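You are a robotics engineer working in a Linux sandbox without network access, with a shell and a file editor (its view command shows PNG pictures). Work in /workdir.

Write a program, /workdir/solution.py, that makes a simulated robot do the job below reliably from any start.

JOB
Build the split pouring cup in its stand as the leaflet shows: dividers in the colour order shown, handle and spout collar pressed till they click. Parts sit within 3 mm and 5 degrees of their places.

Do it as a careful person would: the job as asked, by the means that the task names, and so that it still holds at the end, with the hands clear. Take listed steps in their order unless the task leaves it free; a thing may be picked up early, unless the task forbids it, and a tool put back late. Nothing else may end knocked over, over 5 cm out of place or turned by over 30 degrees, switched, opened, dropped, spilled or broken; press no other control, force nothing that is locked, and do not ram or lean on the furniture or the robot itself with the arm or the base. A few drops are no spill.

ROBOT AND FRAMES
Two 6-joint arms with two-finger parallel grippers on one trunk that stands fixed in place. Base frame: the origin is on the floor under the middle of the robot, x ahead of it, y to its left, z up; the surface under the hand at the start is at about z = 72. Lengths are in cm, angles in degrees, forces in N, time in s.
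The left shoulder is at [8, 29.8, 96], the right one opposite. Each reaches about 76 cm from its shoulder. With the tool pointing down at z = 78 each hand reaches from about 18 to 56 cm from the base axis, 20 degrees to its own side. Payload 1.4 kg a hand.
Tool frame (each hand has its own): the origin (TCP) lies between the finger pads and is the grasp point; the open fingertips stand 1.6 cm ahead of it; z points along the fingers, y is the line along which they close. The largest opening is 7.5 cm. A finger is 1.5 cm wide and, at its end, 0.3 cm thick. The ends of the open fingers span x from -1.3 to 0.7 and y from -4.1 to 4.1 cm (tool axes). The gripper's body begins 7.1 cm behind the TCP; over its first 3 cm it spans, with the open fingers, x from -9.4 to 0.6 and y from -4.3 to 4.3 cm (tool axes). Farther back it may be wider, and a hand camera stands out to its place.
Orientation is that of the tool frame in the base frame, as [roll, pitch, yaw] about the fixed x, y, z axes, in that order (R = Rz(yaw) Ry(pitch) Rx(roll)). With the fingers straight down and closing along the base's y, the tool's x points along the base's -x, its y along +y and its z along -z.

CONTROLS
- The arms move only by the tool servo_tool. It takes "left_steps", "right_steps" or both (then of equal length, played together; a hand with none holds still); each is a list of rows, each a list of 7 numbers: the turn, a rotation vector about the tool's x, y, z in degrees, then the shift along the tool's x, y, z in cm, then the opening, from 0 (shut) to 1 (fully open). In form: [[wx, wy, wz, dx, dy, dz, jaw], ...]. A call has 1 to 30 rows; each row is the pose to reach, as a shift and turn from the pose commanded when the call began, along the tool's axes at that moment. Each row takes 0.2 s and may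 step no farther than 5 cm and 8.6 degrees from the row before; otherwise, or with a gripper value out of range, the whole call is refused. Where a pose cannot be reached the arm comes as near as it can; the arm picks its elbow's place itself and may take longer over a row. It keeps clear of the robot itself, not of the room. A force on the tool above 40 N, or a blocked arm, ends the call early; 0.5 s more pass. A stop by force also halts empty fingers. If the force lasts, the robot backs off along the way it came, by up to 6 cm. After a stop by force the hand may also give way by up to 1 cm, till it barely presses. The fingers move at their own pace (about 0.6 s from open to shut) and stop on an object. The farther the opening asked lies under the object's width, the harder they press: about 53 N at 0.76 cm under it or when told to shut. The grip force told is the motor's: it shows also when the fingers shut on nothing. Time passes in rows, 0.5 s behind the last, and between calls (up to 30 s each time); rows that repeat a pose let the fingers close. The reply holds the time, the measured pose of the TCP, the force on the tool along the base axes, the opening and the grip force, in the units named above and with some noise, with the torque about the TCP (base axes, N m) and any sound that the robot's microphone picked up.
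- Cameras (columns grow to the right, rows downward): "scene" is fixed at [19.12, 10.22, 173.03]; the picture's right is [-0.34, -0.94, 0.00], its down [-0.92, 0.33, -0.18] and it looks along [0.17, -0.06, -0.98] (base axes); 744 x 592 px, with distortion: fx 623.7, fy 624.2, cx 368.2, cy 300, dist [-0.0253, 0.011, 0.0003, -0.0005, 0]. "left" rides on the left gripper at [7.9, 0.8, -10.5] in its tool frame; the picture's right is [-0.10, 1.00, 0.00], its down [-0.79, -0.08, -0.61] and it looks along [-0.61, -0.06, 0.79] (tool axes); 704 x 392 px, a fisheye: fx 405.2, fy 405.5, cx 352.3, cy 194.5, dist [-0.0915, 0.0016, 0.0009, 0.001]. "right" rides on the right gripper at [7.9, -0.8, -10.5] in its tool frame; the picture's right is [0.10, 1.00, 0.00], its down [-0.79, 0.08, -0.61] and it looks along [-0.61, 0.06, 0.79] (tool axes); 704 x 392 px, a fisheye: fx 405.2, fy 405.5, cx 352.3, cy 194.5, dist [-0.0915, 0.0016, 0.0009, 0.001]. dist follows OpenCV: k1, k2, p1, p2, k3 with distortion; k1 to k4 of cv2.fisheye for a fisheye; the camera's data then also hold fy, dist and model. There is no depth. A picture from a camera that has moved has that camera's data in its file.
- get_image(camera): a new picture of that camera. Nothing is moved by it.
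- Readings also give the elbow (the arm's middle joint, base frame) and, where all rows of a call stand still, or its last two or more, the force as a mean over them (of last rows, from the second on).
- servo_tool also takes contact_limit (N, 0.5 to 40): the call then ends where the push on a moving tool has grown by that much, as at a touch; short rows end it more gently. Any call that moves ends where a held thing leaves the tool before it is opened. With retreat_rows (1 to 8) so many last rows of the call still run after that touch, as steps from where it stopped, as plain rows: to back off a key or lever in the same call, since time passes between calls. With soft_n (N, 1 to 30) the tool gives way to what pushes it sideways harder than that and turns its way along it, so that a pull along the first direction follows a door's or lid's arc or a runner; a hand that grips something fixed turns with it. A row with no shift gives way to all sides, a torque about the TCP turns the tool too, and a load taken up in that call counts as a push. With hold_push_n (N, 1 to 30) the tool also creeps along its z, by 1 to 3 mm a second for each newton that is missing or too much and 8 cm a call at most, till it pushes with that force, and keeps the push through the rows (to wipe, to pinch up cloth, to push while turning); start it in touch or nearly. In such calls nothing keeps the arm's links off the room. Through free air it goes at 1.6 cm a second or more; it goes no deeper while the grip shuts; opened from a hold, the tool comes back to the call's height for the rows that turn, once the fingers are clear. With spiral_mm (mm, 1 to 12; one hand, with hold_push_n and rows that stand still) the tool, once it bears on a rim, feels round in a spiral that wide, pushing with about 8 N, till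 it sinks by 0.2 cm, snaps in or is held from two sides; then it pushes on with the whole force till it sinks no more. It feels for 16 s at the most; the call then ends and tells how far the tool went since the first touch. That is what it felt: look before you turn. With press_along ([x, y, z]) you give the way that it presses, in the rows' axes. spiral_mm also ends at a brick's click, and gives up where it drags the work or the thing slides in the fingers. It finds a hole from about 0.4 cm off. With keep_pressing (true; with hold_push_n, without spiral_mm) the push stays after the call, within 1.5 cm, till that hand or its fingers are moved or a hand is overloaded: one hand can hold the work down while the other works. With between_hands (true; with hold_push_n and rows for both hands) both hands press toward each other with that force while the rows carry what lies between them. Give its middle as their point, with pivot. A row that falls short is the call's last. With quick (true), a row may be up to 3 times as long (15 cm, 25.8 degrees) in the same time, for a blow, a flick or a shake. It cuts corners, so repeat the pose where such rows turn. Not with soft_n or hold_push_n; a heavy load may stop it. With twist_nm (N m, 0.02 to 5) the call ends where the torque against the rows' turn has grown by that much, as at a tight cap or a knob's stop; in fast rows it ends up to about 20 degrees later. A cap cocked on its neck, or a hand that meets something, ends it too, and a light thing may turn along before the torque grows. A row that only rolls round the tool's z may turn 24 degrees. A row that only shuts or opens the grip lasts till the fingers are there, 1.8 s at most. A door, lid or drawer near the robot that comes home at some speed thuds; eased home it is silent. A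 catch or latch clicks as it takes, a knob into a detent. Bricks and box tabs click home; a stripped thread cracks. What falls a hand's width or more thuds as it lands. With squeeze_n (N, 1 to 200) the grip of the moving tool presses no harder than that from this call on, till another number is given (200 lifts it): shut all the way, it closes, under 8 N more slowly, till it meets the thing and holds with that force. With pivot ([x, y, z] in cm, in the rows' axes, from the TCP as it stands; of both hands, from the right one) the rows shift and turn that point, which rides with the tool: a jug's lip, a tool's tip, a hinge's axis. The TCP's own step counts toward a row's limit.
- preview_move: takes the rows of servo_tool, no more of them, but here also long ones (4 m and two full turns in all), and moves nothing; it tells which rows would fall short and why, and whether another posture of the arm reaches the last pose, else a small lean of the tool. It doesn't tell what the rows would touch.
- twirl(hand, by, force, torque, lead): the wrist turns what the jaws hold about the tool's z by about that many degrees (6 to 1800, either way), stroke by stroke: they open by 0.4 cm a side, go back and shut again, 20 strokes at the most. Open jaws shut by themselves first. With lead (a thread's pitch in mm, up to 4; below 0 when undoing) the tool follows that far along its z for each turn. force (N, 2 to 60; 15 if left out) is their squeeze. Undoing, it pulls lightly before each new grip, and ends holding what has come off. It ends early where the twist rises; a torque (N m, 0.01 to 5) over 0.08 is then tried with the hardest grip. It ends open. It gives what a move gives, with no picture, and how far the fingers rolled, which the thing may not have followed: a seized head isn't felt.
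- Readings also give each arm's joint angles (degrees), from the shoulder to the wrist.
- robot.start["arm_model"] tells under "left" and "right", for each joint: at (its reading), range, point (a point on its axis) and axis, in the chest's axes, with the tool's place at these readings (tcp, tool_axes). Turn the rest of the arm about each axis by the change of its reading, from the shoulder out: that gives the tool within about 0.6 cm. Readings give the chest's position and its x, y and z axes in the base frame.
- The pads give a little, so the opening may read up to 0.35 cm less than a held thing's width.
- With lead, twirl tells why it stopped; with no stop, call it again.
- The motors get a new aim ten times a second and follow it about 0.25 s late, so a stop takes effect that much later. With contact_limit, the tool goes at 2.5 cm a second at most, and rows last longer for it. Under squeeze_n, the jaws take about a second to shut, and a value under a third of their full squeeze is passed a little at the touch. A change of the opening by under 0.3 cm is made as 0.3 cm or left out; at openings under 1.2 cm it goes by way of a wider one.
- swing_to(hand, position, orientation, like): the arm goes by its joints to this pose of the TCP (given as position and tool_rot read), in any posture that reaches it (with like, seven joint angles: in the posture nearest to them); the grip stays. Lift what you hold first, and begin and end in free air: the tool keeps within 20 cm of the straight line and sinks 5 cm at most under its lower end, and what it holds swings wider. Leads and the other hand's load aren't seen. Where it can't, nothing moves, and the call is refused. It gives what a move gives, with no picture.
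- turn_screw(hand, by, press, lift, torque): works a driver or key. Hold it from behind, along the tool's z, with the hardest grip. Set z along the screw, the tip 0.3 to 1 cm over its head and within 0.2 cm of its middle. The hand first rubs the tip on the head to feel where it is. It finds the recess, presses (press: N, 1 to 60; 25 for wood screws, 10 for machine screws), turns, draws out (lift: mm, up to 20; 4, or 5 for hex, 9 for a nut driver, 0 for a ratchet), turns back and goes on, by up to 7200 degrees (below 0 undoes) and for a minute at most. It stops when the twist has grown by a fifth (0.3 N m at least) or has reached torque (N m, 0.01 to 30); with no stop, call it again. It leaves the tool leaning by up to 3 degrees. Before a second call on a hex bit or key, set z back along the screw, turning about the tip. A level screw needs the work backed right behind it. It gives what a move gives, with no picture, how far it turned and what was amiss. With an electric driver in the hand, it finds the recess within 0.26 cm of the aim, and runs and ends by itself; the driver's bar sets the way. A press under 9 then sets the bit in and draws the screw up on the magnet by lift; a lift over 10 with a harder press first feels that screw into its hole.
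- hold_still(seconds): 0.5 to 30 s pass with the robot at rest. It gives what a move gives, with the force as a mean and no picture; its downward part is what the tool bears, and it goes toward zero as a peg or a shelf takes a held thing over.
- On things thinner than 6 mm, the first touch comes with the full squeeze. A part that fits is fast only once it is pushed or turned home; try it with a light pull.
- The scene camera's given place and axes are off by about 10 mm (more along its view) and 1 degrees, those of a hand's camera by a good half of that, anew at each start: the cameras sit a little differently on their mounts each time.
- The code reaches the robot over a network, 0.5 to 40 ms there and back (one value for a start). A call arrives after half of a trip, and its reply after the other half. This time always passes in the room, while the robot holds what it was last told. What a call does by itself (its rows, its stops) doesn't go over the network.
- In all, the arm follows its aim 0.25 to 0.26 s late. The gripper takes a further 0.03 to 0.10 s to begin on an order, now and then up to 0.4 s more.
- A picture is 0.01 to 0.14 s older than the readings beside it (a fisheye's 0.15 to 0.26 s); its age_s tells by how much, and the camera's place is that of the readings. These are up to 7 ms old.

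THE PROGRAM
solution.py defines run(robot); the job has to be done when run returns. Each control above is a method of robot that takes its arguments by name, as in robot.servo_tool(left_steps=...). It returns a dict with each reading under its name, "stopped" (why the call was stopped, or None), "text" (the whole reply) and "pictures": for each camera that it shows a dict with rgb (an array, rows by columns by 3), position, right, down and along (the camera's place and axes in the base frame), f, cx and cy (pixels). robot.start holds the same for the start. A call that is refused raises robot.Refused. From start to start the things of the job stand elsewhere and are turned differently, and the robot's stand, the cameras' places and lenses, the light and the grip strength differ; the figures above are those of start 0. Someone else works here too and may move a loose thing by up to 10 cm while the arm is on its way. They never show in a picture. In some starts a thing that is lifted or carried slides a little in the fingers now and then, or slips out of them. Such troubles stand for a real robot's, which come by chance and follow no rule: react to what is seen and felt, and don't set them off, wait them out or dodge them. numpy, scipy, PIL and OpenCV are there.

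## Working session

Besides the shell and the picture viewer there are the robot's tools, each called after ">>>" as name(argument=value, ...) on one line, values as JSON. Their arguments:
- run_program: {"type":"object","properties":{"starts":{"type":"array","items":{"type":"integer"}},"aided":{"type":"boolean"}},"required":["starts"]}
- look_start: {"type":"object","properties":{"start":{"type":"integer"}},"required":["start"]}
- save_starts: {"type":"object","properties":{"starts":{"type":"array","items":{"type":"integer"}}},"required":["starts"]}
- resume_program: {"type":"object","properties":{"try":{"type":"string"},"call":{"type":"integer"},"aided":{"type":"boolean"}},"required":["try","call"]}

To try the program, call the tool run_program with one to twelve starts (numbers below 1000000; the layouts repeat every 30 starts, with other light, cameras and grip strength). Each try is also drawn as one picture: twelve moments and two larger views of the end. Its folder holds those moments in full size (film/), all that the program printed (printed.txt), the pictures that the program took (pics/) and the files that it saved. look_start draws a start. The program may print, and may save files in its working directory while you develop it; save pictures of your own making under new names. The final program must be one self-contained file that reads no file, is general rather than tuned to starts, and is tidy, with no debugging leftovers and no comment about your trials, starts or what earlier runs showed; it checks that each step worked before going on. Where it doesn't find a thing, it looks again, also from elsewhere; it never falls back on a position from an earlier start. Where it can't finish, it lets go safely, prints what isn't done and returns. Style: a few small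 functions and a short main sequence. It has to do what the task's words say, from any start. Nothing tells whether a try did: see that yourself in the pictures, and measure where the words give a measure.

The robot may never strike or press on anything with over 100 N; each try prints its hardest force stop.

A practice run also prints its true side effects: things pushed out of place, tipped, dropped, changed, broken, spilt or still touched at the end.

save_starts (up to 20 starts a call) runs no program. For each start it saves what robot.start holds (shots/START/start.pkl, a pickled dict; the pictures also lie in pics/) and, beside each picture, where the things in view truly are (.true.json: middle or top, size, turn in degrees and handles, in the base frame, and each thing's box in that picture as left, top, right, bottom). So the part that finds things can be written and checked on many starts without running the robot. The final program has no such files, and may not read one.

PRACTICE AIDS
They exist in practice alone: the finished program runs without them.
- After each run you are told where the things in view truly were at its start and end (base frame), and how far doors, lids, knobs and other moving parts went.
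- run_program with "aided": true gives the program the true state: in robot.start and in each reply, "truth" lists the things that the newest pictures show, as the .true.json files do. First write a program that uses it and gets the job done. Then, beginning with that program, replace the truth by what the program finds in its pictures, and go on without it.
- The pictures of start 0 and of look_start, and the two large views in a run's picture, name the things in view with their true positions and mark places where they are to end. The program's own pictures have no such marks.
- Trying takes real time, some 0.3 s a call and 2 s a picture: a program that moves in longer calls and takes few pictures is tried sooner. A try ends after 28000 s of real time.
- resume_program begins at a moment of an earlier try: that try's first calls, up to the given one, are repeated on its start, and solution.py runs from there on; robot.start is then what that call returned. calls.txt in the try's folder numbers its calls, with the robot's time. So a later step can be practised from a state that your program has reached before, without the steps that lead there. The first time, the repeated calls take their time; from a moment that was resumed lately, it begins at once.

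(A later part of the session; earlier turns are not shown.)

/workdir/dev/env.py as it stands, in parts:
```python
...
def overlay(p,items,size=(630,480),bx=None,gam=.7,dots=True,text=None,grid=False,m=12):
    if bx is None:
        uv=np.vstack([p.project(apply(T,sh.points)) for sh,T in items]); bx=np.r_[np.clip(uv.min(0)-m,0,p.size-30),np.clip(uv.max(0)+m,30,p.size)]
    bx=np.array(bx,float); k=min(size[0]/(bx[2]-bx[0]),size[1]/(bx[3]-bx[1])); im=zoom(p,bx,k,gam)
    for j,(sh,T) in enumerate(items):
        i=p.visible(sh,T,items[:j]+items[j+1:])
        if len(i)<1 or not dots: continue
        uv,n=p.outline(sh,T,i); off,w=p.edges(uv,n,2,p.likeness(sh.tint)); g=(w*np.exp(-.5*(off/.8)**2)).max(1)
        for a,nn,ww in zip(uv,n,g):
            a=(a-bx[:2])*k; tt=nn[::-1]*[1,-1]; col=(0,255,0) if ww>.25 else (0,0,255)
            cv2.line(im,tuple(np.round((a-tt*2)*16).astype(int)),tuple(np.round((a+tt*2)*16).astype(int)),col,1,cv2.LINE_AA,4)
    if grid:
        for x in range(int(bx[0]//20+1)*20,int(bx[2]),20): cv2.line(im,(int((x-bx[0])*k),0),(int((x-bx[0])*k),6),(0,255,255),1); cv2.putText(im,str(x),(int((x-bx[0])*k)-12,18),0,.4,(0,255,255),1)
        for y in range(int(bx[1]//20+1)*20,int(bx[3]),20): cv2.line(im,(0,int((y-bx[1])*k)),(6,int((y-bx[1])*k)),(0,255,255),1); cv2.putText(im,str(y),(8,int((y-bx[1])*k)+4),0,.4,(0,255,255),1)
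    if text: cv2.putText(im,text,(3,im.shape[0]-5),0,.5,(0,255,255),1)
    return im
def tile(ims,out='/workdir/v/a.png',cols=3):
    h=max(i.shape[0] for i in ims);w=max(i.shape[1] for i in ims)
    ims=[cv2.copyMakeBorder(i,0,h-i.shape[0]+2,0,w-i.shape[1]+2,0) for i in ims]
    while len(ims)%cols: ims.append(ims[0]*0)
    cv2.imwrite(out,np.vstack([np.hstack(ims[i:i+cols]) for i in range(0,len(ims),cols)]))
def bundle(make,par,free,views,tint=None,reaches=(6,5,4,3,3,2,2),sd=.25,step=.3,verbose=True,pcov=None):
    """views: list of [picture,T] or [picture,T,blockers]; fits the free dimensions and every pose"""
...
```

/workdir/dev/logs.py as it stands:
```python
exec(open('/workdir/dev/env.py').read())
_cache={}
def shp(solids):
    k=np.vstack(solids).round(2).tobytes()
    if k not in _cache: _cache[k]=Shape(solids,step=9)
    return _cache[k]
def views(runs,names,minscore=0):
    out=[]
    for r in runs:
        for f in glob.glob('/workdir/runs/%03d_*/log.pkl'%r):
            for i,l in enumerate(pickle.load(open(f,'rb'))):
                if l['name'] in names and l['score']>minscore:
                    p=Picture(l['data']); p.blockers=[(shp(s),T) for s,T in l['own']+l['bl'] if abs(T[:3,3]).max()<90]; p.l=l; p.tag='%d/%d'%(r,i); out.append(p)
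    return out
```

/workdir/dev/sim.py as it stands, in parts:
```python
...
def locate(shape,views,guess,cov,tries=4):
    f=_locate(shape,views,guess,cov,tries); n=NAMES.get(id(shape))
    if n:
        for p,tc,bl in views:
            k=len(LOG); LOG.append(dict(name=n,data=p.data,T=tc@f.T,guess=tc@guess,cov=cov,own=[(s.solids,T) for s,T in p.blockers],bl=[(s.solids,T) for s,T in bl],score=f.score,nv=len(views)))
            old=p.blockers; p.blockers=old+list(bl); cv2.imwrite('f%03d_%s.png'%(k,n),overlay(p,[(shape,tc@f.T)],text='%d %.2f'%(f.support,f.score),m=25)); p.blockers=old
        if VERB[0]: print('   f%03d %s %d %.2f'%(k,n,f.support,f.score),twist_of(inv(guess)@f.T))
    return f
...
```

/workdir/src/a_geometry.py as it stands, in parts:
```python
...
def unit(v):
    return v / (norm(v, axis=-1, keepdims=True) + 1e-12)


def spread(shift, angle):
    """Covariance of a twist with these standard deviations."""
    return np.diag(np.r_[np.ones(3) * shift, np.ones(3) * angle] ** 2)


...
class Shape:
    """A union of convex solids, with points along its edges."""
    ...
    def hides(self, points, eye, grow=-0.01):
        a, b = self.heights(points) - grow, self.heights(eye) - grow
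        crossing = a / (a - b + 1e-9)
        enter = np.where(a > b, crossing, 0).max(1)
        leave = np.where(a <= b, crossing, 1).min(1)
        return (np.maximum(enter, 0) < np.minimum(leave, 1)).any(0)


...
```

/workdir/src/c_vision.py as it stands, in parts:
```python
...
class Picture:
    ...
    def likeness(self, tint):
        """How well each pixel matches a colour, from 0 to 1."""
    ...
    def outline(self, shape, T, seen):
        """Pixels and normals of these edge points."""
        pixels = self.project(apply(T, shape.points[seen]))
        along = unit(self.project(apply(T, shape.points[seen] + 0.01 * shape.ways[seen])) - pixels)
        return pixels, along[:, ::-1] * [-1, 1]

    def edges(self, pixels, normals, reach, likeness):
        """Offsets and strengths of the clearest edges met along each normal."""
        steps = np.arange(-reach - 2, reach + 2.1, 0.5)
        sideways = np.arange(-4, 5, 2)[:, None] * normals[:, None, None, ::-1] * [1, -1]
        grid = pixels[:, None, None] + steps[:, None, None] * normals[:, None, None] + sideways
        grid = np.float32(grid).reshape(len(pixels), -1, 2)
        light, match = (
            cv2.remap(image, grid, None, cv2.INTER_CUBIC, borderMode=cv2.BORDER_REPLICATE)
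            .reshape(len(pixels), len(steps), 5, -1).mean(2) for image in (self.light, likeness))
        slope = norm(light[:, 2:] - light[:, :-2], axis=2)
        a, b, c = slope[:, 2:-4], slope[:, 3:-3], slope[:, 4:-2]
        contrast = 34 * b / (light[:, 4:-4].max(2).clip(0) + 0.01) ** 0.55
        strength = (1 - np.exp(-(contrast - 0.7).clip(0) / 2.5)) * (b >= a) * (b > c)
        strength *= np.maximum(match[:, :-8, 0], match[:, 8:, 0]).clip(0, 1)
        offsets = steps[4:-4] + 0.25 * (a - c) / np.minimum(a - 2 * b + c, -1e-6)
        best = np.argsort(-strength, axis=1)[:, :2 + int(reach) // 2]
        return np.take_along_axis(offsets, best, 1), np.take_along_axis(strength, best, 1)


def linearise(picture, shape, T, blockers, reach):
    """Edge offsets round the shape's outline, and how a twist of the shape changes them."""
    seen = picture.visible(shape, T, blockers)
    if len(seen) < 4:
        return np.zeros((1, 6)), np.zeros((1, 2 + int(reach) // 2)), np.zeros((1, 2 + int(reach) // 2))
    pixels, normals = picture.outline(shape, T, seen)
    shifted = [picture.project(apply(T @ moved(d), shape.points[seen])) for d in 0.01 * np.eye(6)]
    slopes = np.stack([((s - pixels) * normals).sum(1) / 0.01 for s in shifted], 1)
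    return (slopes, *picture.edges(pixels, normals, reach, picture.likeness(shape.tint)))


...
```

View /workdir/start0/pics/000_scene.png

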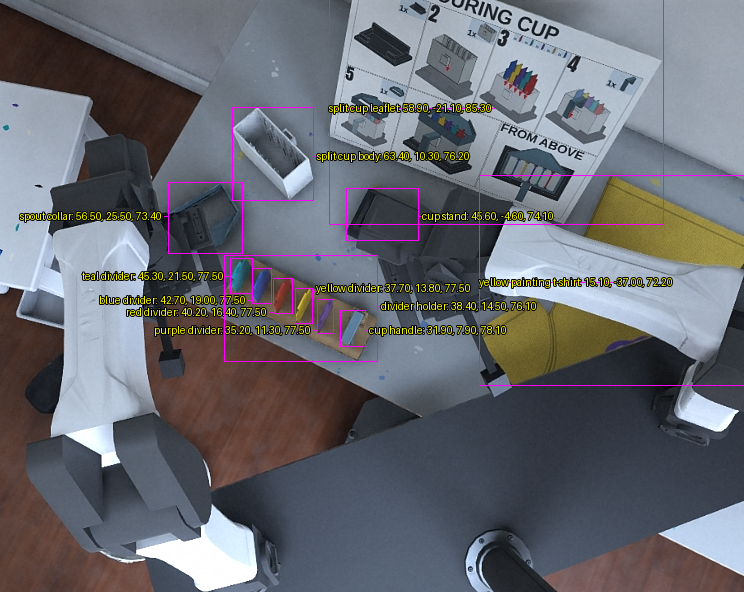

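```bash
cd /workdir; ls runs; ls runs/016_start25 | head -40; cat dev/t_rep.py dev/sheet.py dev/tab.py; python3 dev/tab.py
```

```text
003_start5
004_start3
005_start3
006_start26
007_start26
008_start26
009_start1
010_start25
011_start25
012_start25
013_start25
014_start25
015_start25
016_start25
calls.txt
ck_collar_picked.pkl
f000_collar.png
f001_collar.png
f002_collar.png
f003_collar.png
f004_collar.png
f005_collar.png
f006_collar.png
f007_collar.png
f008_collar.png
f009_collar.png
f010_collar.png
f011_collar.png
f012_collar.png
f013_collar.png
f014_collar.png
film
film.png
log.pkl
pics
printed.txt
solution.py
exec(open('/workdir/dev/logs.py').read())
rng=np.random.default_rng(0)
for names in sys.argv[2:]:
    names=list(TINTS) if names=='div' else [names]; E=[];S=[]
    for p in views(eval(sys.argv[1]),names):
        sh=SHAPES[p.l['name']]; cov=p.l['cov']; F=[locate(sh,[(p,np.eye(4),())],p.l['T']@moved(rng.multivariate_normal(np.zeros(6),cov)*.6),cov) for k in range(3)]
        best=max(F,key=lambda f:f.support); e=[norm(apply(f.T,sh.centre)-apply(best.T,sh.centre)) for f in F if f is not best]; E+=e; S.append(best.score)
    E=np.array(E); print(names[0],len(S),'score %.2f min %.2f'%(np.mean(S),np.min(S)),'repeat med %.3f p90 %.3f max %.2f'%(np.median(E),np.percentile(E,90),E.max()),flush=True)
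import sys,glob,numpy as np,cv2
def sheet(files,out,cols=2,scale=1,gam=1.0,crop=None):
    ims=[]
    for f in files:
        im=cv2.imread(f)
        if crop: im=im[crop[1]:crop[3],crop[0]:crop[2]]
        im=cv2.resize(im,None,fx=scale,fy=scale,interpolation=cv2.INTER_CUBIC if scale>1 else cv2.INTER_AREA)
        im=(255*(im/255.)**gam).astype(np.uint8)
        cv2.putText(im,f.split('/')[-1],(3,14),0,0.5,(0,255,255),1); ims.append(im)
    h=max(i.shape[0] for i in ims);w=max(i.shape[1] for i in ims)
    ims=[cv2.copyMakeBorder(i,0,h-i.shape[0],0,w-i.shape[1],0) for i in ims]
    while len(ims)%cols: ims.append(ims[0]*0)
    cv2.imwrite(out,np.vstack([np.hstack(ims[i:i+cols]) for i in range(0,len(ims),cols)]))
if __name__=='__main__':
    import argparse
    a=argparse.ArgumentParser();a.add_argument('f',nargs='+');a.add_argument('-c',type=int,default=2);a.add_argument('-s',type=float,default=1);a.add_argument('-g',type=float,default=1);a.add_argument('-o',default='/workdir/v/a.png');a.add_argument('-k',type=int,nargs=4)
    a=a.parse_args(); sheet(a.f,a.o,a.c,a.s,a.g,a.k)
import pickle, numpy as np, json
def load(s): return pickle.load(open(f'/workdir/shots/{s}/start.pkl','rb'))
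for s in range(30):
    t={}
    for c in ['scene','left','right']:
        for th in json.load(open(f'shots/{s}/pics/000_{c}.true.json'))['things']: t[th['name']]=th
    st=load(s)
    def f(n):
        if n not in t: return '      -        '
        th=t[n]; return '%5.1f %5.1f %4d'%(th['centre'][0],th['centre'][1],th['yaw'])
    print('%2d'%s,'| stand',f('cup stand'),'| body',f('split cup body'),'| col',f('spout collar'),'| hold',f('divider holder'),'| leaf',f('split cup leaflet'),'| cam',np.round(st['pictures']['scene']['position']), t['split cup body']['foot_top_z'][0] if 'split cup body' in t else None, [n for n in t if not any(k in n for k in ['divider','cup','collar','t-shirt'])])
 0 | stand  45.6  -4.6 -135 | body  63.4  10.3   25 | col  56.5  25.5  103 | hold  38.4  14.5 -135 | leaf  58.9 -21.1 -130 | cam [ 19.  10. 173.] 72.0 []
 1 | stand  52.7   2.5 -135 | body  65.9  11.9  -25 | col  60.7  31.1 -108 | hold  41.0  13.9 -138 | leaf       -         | cam [ 58.  77. 140.] 72.0 []
 2 | stand  56.2   6.0 -135 | body  69.0  17.6 -135 | col  58.0  27.9  -18 | hold  40.2  12.3 -134 | leaf       -         | cam [ 89. 109. 155.] 72.0 []
 3 | stand  49.1  -8.1 -135 | body  64.2   9.3 -125 | col  56.3  19.7   60 | hold  41.1   2.9 -134 | leaf  60.3 -24.6 -133 | cam [ 57.  70. 141.] 72.0 []
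 4 | stand  56.2  -1.1 -135 | body  70.9  18.4   63 | col  56.6  24.1   84 | hold  45.9   4.3 -143 | leaf       -         | cam [ 71.  73. 138.] 72.0 []
 5 | stand  49.1 -15.2 -135 | body  62.8   1.1 -153 | col  61.1  17.8 -114 | hold  41.3   1.7 -141 | leaf  66.0 -26.8 -142 | cam [-19.  12. 135.] 72.0 []
 6 | stand  59.8   2.5 -135 | body  74.5  16.2 -129 | col  62.8  23.4   71 | hold  48.5   6.5 -133 | leaf  74.6 -10.5 -136 | cam [ 83.  97. 155.] 72.0 []
 7 | stand  52.7  -4.6 -135 | body  69.6   8.0 -131 | col  56.6  20.5  -71 | hold  36.2   4.6 -144 | leaf  73.8 -14.4 -135 | cam [ 80.  64. 139.] 72.0 []
 8 | stand  49.1  -8.1 -135 | body  63.0   8.5  -44 | col  55.2  21.2 -140 | hold  39.9   3.4 -159 | leaf       -         | cam [ 27.  29. 203.] 72.0 []
 9 | stand  56.2  -8.1 -135 | body  72.9   5.4 -130 | col  66.1  18.9  103 | hold  45.9   5.1 -124 | leaf       -         | cam [ 68.  71. 136.] 72.0 []
10 | stand  65.5   9.0  -90 | body  63.8  32.1   30 | col  48.0  39.3   92 | hold  47.1   1.0  -90 | leaf       -         | cam [ 33. -33. 155.] 72.0 []
11 | stand  63.3  -8.1 -135 | body  74.2   0.7  -61 | col  75.9  19.7   82 | hold  43.3  -2.4 -126 | leaf       -         | cam [ 81.  61. 146.] 72.0 []
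12 | stand       -         | body  68.2  41.1   40 | col  48.6  34.6 -103 | hold  47.3  11.0  -84 | leaf       -         | cam [ 29. -42. 134.] 72.0 []
13 | stand  52.7  -4.6 -135 | body  69.9   9.5 -136 | col  57.3  17.2  -89 | hold  41.8   1.4 -139 | leaf       -         | cam [ 69.  59. 146.] 72.0 []
14 | stand  52.7  -4.6 -135 | body  67.3  11.8 -136 | col  59.4  22.2 -156 | hold  38.9   2.3 -147 | leaf  71.0 -11.8 -135 | cam [ 86.  65. 127.] 72.0 []
15 | stand  49.1  -1.0 -135 | body  66.9  16.9   52 | col  57.8  27.7 -119 | hold  39.6   9.8 -126 | leaf       -         | cam [ 90.  94. 159.] 72.0 []
16 | stand  52.7   2.5 -135 | body  69.8  14.9   21 | col  63.5  31.6   75 | hold  40.5  10.7 -142 | leaf       -         | cam [ 83.  68. 139.] 72.0 []
17 | stand  59.7   2.5 -135 | body  77.9  18.5 -138 | col  63.7  23.9  -47 | hold  41.9  10.7 -141 | leaf       -         | cam [ 58.  64. 159.] 72.0 []
18 | stand  52.7  -4.6 -135 | body  61.6  10.3  -23 | col  56.8  26.3 -128 | hold  38.6   2.1 -151 | leaf  63.6 -18.8 -134 | cam [ 70.  81. 123.] 72.0 []
19 | stand  52.7   2.5 -135 | body  63.5  13.4   48 | col  62.8  37.4   64 | hold  40.8   7.4 -129 | leaf  66.9 -11.4 -131 | cam [ 77.  75. 139.] 72.0 []
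20 | stand  56.2  -1.1 -135 | body  70.6  16.6   31 | col  60.3  27.0  154 | hold  46.4   8.3 -138 | leaf       -         | cam [ 65.  64. 152.] 72.0 []
21 | stand  52.7 -11.7 -135 | body  64.5   1.3  122 | col  60.6  23.6  108 | hold  42.8   2.9 -135 | leaf       -         | cam [ 78.  65. 140.] 72.0 []
22 | stand  56.2  -8.1 -135 | body  68.9   5.5   20 | col  57.5  15.1  121 | hold  41.3   2.2 -124 | leaf       -         | cam [-18.  -7. 133.] 72.0 []
23 | stand  56.2   6.0 -135 | body  79.6  25.3  -40 | col  60.2  29.6  122 | hold  37.3  12.9 -126 | leaf       -         | cam [ 77. 106. 168.] 72.0 []
24 | stand  56.2  -1.0 -135 | body  75.0  18.0  -27 | col  54.6  25.8   94 | hold  39.2   6.8 -139 | leaf       -         | cam [ 72.  91. 174.] 72.0 []
25 | stand  49.1  -1.0 -135 | body  62.3  11.1  -75 | col  55.1  26.3  -56 | hold  37.6   7.5 -116 | leaf       -         | cam [ 68.  66. 145.] 72.0 []
26 | stand  49.1  -1.0 -135 | body  62.0  10.5  -80 | col  55.0  25.3   33 | hold  33.2   8.5 -144 | leaf  59.3 -18.1 -134 | cam [ 55.  86. 131.] 72.0 []
27 | stand  52.7  -4.6 -135 | body  69.6   8.2  110 | col  55.8  19.2   85 | hold  38.3   4.5 -143 | leaf       -         | cam [ 43.  77. 134.] 72.0 []
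28 | stand  56.2  -8.1 -135 | body  68.5   2.3   40 | col  64.5  16.6    5 | hold  46.1  -1.2 -128 | leaf  70.3 -20.1 -135 | cam [ 68.  67. 135.] 72.0 []
29 | stand  52.7  -4.6 -135 | body  69.7  12.8   86 | col  57.1  20.9 -128 | hold  43.0   2.5 -131 | leaf       -         | cam [ 72.  98. 154.] 72.0 []
```

```bash
cd /workdir; ls runs/015_start25; cat runs/015_start25/printed.txt | head -60; cat > dev/v_h.py <<'E'
exec(open('/workdir/dev/logs.py').read())
V=views([14,15],['handle']); print([p.tag for p in V])
tile([overlay(p,[(SHAPES['handle'],p.l['T'])],size=(400,330),dots=False,text=p.tag,m=25) for p in V[:16]],cols=4)
E
python3 dev/v_h.py
```

```text
calls.txt
f000_handle.png
f001_handle.png
f002_handle.png
f003_handle.png
f004_handle.png
f005_handle.png
f006_handle.png
f007_handle.png
f008_handle.png
f009_handle.png
f010_handle.png
f011_handle.png
f012_handle.png
f013_handle.png
f014_handle.png
film
film.png
log.pkl
pics
printed.txt
solution.py
   f000 handle 80 0.45 [-0.03  0.2   0.18 -2.82 -1.06 -1.25]
   f001 handle 129 0.72 [ 0.28  0.24 -0.49 -6.26 -0.27 -1.46]
   f002 handle 79 0.42 [ 0.36  0.13 -0.26 -3.26 -2.42 -1.21]
   f003 handle 84 0.51 [-0.08  0.05 -0.26 -4.64 -0.42 -1.76]
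   f004 handle 78 0.51 [-0.13  0.18 -0.3  -2.76  1.91  0.22]
   f005 handle 91 0.51 [ 0.15 -0.1  -0.19 -4.03 -0.89 -1.51]
   f006 handle 91 0.52 [-0.02  0.19  0.02 -3.28  0.08 -1.49]
   f007 handle 82 0.51 [-0.1   0.06  0.03 -1.35  0.8  -0.68]
   f008 handle 94 0.52 [-0.74  0.05 -0.16 -3.66 -0.68 -0.89]
   f009 handle 115 0.59 [-0.43  0.43 -0.23 -5.99 -0.04 -1.08]
   f010 handle 103 0.57 [-0.24  0.37 -0.14 -3.71  1.53 -0.47]
   f011 handle 78 0.42 [-0.33  0.02 -0.14 -3.61  1.03 -0.67]
   f012 handle 85 0.47 [ 0.14 -0.06 -0.09 -2.81  3.72 -0.35]
   f013 handle 74 0.47 [ 0.08  0.11  0.04 -1.28  1.7  -1.76]
   f014 handle 89 0.53 [ 0.21  0.   -0.3  -3.58  1.43 -0.27]
['14/36', '14/37', '14/38', '14/39', '14/40', '14/41', '14/42', '15/0', '15/1', '15/2', '15/3', '15/4', '15/5', '15/6', '15/7', '15/8', '15/9', '15/10', '15/11', '15/12', '15/13', '15/14']
```

View /workdir/v/a.png

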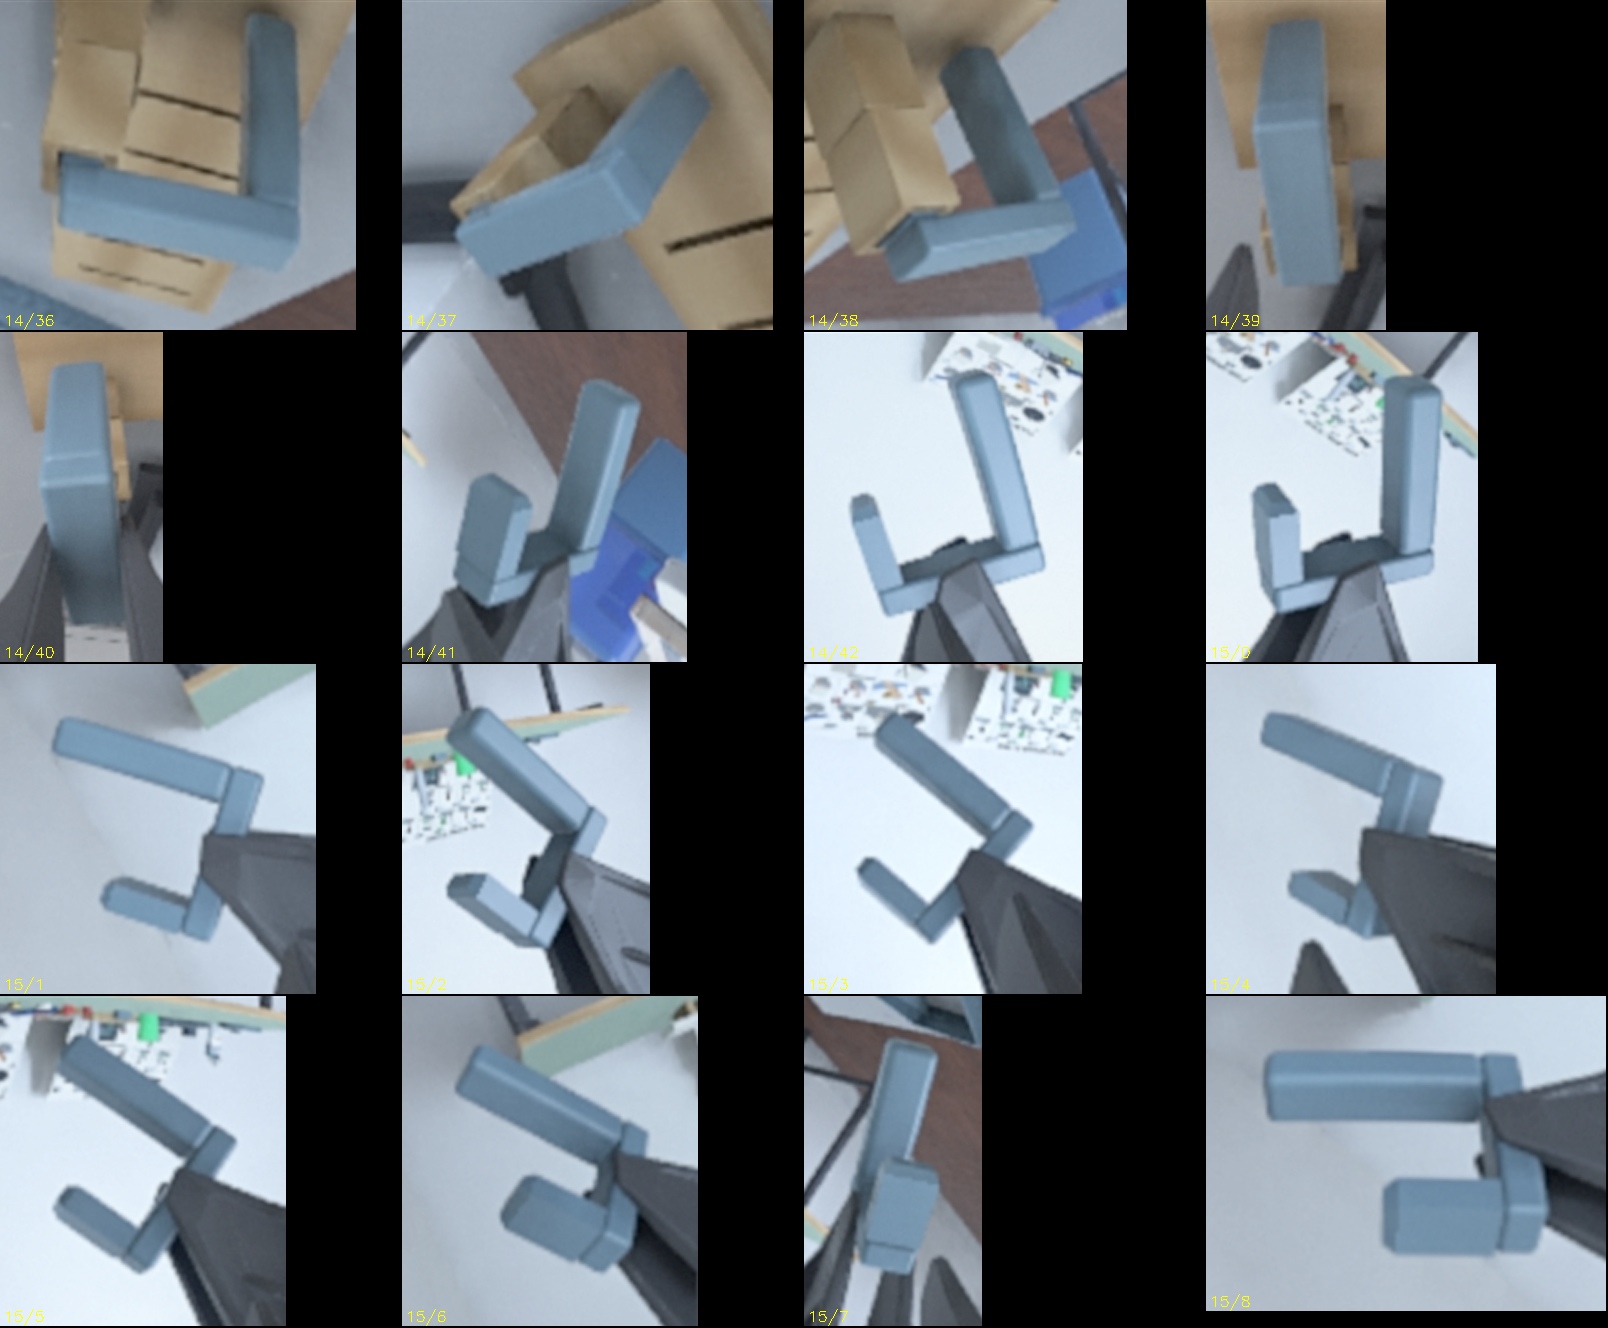

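```bash
cd /workdir; python3 - <<'E'
s=open('src/c_vision.py').read()
s=s.replace('''        return pixels, along[:, ::-1] * [-1, 1]

    def edges(self, pixels, normals, reach, likeness):
        """Offsets and strengths of the clearest edges met along each normal."""
''','''        return pixels, along[:, ::-1] * [-1, 1]

    def sides(self, shape, T, seen):
        """Whether the shape's colour is to be expected on either side of these edge points."""
        if shape.tint == GREY:
            return np.zeros((2, len(seen), 1), bool)
        eye = inv(T)[:3, 3]
        rays = shape.points[seen] - eye
        across = unit(np.cross(rays, shape.ways[seen])) * 2 / self.focal[0]
        return np.array([shape.hides(eye + 200 * (unit(rays) + k * across), eye, 0) for k in (-1, 1)])[..., None]

    def edges(self, pixels, normals, reach, likeness, sides):
        """Offsets and strengths of the clearest edges met along each normal."""
''')
s=s.replace('''        strength *= np.maximum(match[:, :-8, 0], match[:, 8:, 0]).clip(0, 1)
''','''        match = np.array([match[:, :-8, 0], match[:, 8:, 0]]).clip(0, 1)
        agree = np.where(sides, match, 1 - 0.6 * match).prod(0)
        strength *= np.where(sides.any(0), agree ** (1 / sides.sum(0).clip(1)), match.max(0))
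''')
s=s.replace("picture.edges(pixels, normals, reach, picture.likeness(shape.tint)))","picture.edges(pixels, normals, reach, picture.likeness(shape.tint), picture.sides(shape, T, seen)))")
open('src/c_vision.py','w').write(s)
s=open('dev/env.py').read()
s=s.replace("p.edges(uv,n,2,p.likeness(sh.tint))","p.edges(uv,n,2,p.likeness(sh.tint),p.sides(sh,T,i))")
open('dev/env.py','w').write(s)
E
export OMP_NUM_THREADS=1; (python3 dev/t_rep.py "range(11,17)" handle collar &  python3 dev/t_rep.py "range(11,17)" div; wait)
```

```text
handle 22 score 0.47 min 0.27 repeat med 0.040 p90 0.357 max 0.77
teal 40 score 0.51 min 0.23 repeat med 0.095 p90 0.426 max 0.99
collar 16 score 0.48 min 0.42 repeat med 0.007 p90 0.021 max 0.50
```

```bash
cd /workdir; cat > dev/m_h.py <<'E'
exec(open('/workdir/dev/logs.py').read())
def bev(x0,x1,y0,y1,z0,z1,c):
    return np.vstack([box(x0+c,x1-c,y0+c,y1-c,z0,z1),box(x0+c,x1-c,y0,y1,z0+c,z1-c),box(x0,x1,y0+c,y1-c,z0+c,z1-c)])
def make(pw,pt,pc,ph,zb,zt,bw,by0,by1,lw,ly0,ly1,lz):
    return [np.vstack([box(-pw,pw,-pt,pt,ph,zb),box(-pw+pc,pw-pc,-pt+pc,pt-pc,0,0)[::2]]),box(-bw,bw,by0,by1,zb,zt),box(-lw,lw,ly0,ly1,lz,zb)]
par=dict(pw=.8,pt=.38,pc=.18,ph=.3,zb=2.6,zt=3.45,bw=.8,by0=-4.6,by1=.4,lw=.7,ly0=-4.55,ly1=-3.6,lz=-2.5)
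V=views([14,15],['handle']); W=[[p,p.l['T']] for p in V]
sh=Shape(make(**par),SLATE,.25)
for w in W: w[1]=locate(sh,[(w[0],np.eye(4),())],w[1],spread(.2,3)).T
par=bundle(make,par,[k for k in par if k not in('bw',)],W,SLATE,step=.2)
par=bundle(make,par,[k for k in par if k not in('bw',)],W,SLATE,step=.2,reaches=(3,2,2))
sh=Shape(make(**par),SLATE,.25)
tile([overlay(p,[(sh,T)],size=(400,330),text=p.tag,m=25) for p,T in W[:16]],cols=4)
E
OMP_NUM_THREADS=1 python3 dev/m_h.py
```

```text
pw=0.81(0.00) pt=0.41(0.00) pc=0.17(0.01) ph=0.31(0.01) zb=2.53(0.01) zt=3.39(0.01) by0=-4.64(0.02) by1=0.34(0.01) lw=0.77(0.00) ly0=-4.63(0.01) ly1=-3.65(0.01) lz=-2.53(0.01) score 0.53
pw=0.81(0.00) pt=0.41(0.00) pc=0.17(0.01) ph=0.31(0.01) zb=2.53(0.01) zt=3.40(0.01) by0=-4.65(0.02) by1=0.34(0.01) lw=0.77(0.00) ly0=-4.64(0.01) ly1=-3.66(0.01) lz=-2.54(0.01) score 0.529
```

View /workdir/v/a.png

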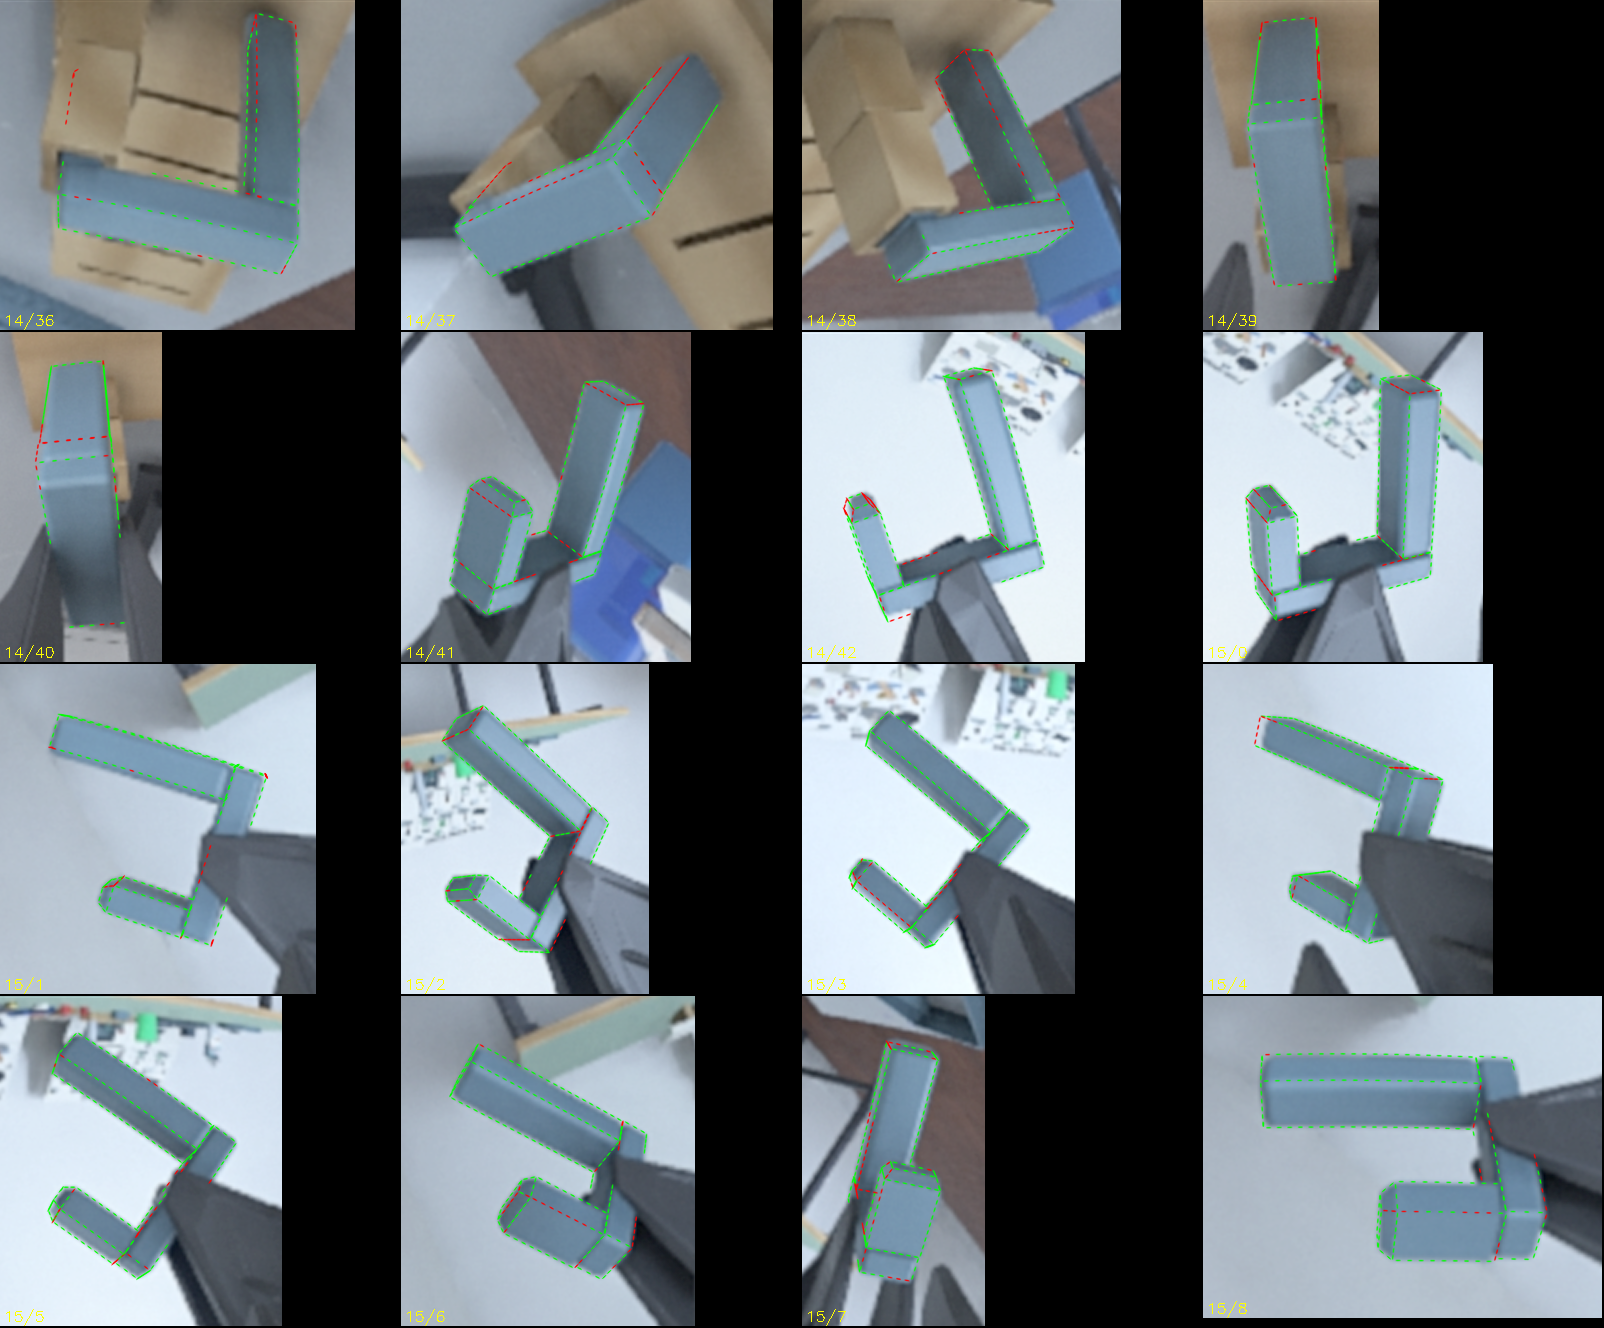

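```bash
cd /workdir; cat > dev/m_h2.py <<'E'
exec(open('/workdir/dev/logs.py').read())
def bev(x0,x1,y0,y1,z0,z1,c):
    return np.vstack([box(x0+c,x1-c,y0+c,y1-c,z0,z1),box(x0+c,x1-c,y0,y1,z0+c,z1-c),box(x0,x1,y0+c,y1-c,z0+c,z1-c)])
def make(pw,pt,pc,ph,zb,zt,bw,by0,by1,lw,ly0,ly1,lz,c1,c2):
    return [np.vstack([box(-pw,pw,-pt,pt,ph,zb),box(-pw+pc,pw-pc,-pt+pc,pt-pc,0,0)[::2]]),bev(-bw,bw,by0,by1,zb,zt,c1),bev(-lw,lw,ly0,ly1,lz,zb+.1,c2)]
par=dict(pw=.8,pt=.4,pc=.18,ph=.3,zb=2.55,zt=3.4,bw=.8,by0=-4.6,by1=.4,lw=.8,ly0=-4.6,ly1=-3.6,lz=-2.6,c1=.1,c2=.15)
V=views([14,15],['handle']); W=[[p,p.l['T']] for p in V]
sh=Shape(make(**par),SLATE,.25)
for w in W: w[1]=locate(sh,[(w[0],np.eye(4),())],w[1],spread(.2,3)).T
par=bundle(make,par,[k for k in par if k not in('by0',)],W,SLATE,step=.2,reaches=(3,3,2,2,2,2))
sh=Shape(make(**par),SLATE,.25)
tile([overlay(p,[(sh,T)],size=(530,430),text=p.tag,m=25) for p,T in W[:12]],cols=4)
E
OMP_NUM_THREADS=1 python3 dev/m_h2.py
cat > dev/v_d.py <<'E'
exec(open('/workdir/dev/logs.py').read())
V=views(range(11,17),list(TINTS)); print([p.tag for p in V])
tile([overlay(p,[(SHAPES[p.l['name']],p.l['T'])],size=(330,330),dots=False,text=p.tag,m=25) for p in V[:30]],cols=6,out='/workdir/v/b.png')
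E
python3 dev/v_d.py
```

```text
pw=0.80(0.00) pt=0.41(0.00) pc=0.18(0.01) ph=0.30(0.01) zb=2.40(0.01) zt=3.36(0.01) bw=0.81(0.00) by1=0.41(0.00) lw=0.79(0.00) ly0=-4.59(0.00) ly1=-3.41(0.00) lz=-2.58(0.01) c1=0.14(0.00) c2=0.18(0.00) score 0.516
['12/10', '12/11', '12/12', '12/15', '12/16', '12/18', '12/20', '12/21', '13/0', '13/1', '13/2', '13/5', '13/6', '13/8', '13/10', '13/11', '14/0', '14/1', '14/2', '14/4', '14/6', '14/8', '14/9', '14/10', '14/11', '14/13', '14/15', '14/17', '14/18', '14/19', '14/20', '14/22', '14/24', '14/26', '14/27', '14/28', '14/29', '14/31', '14/33', '14/35']
```

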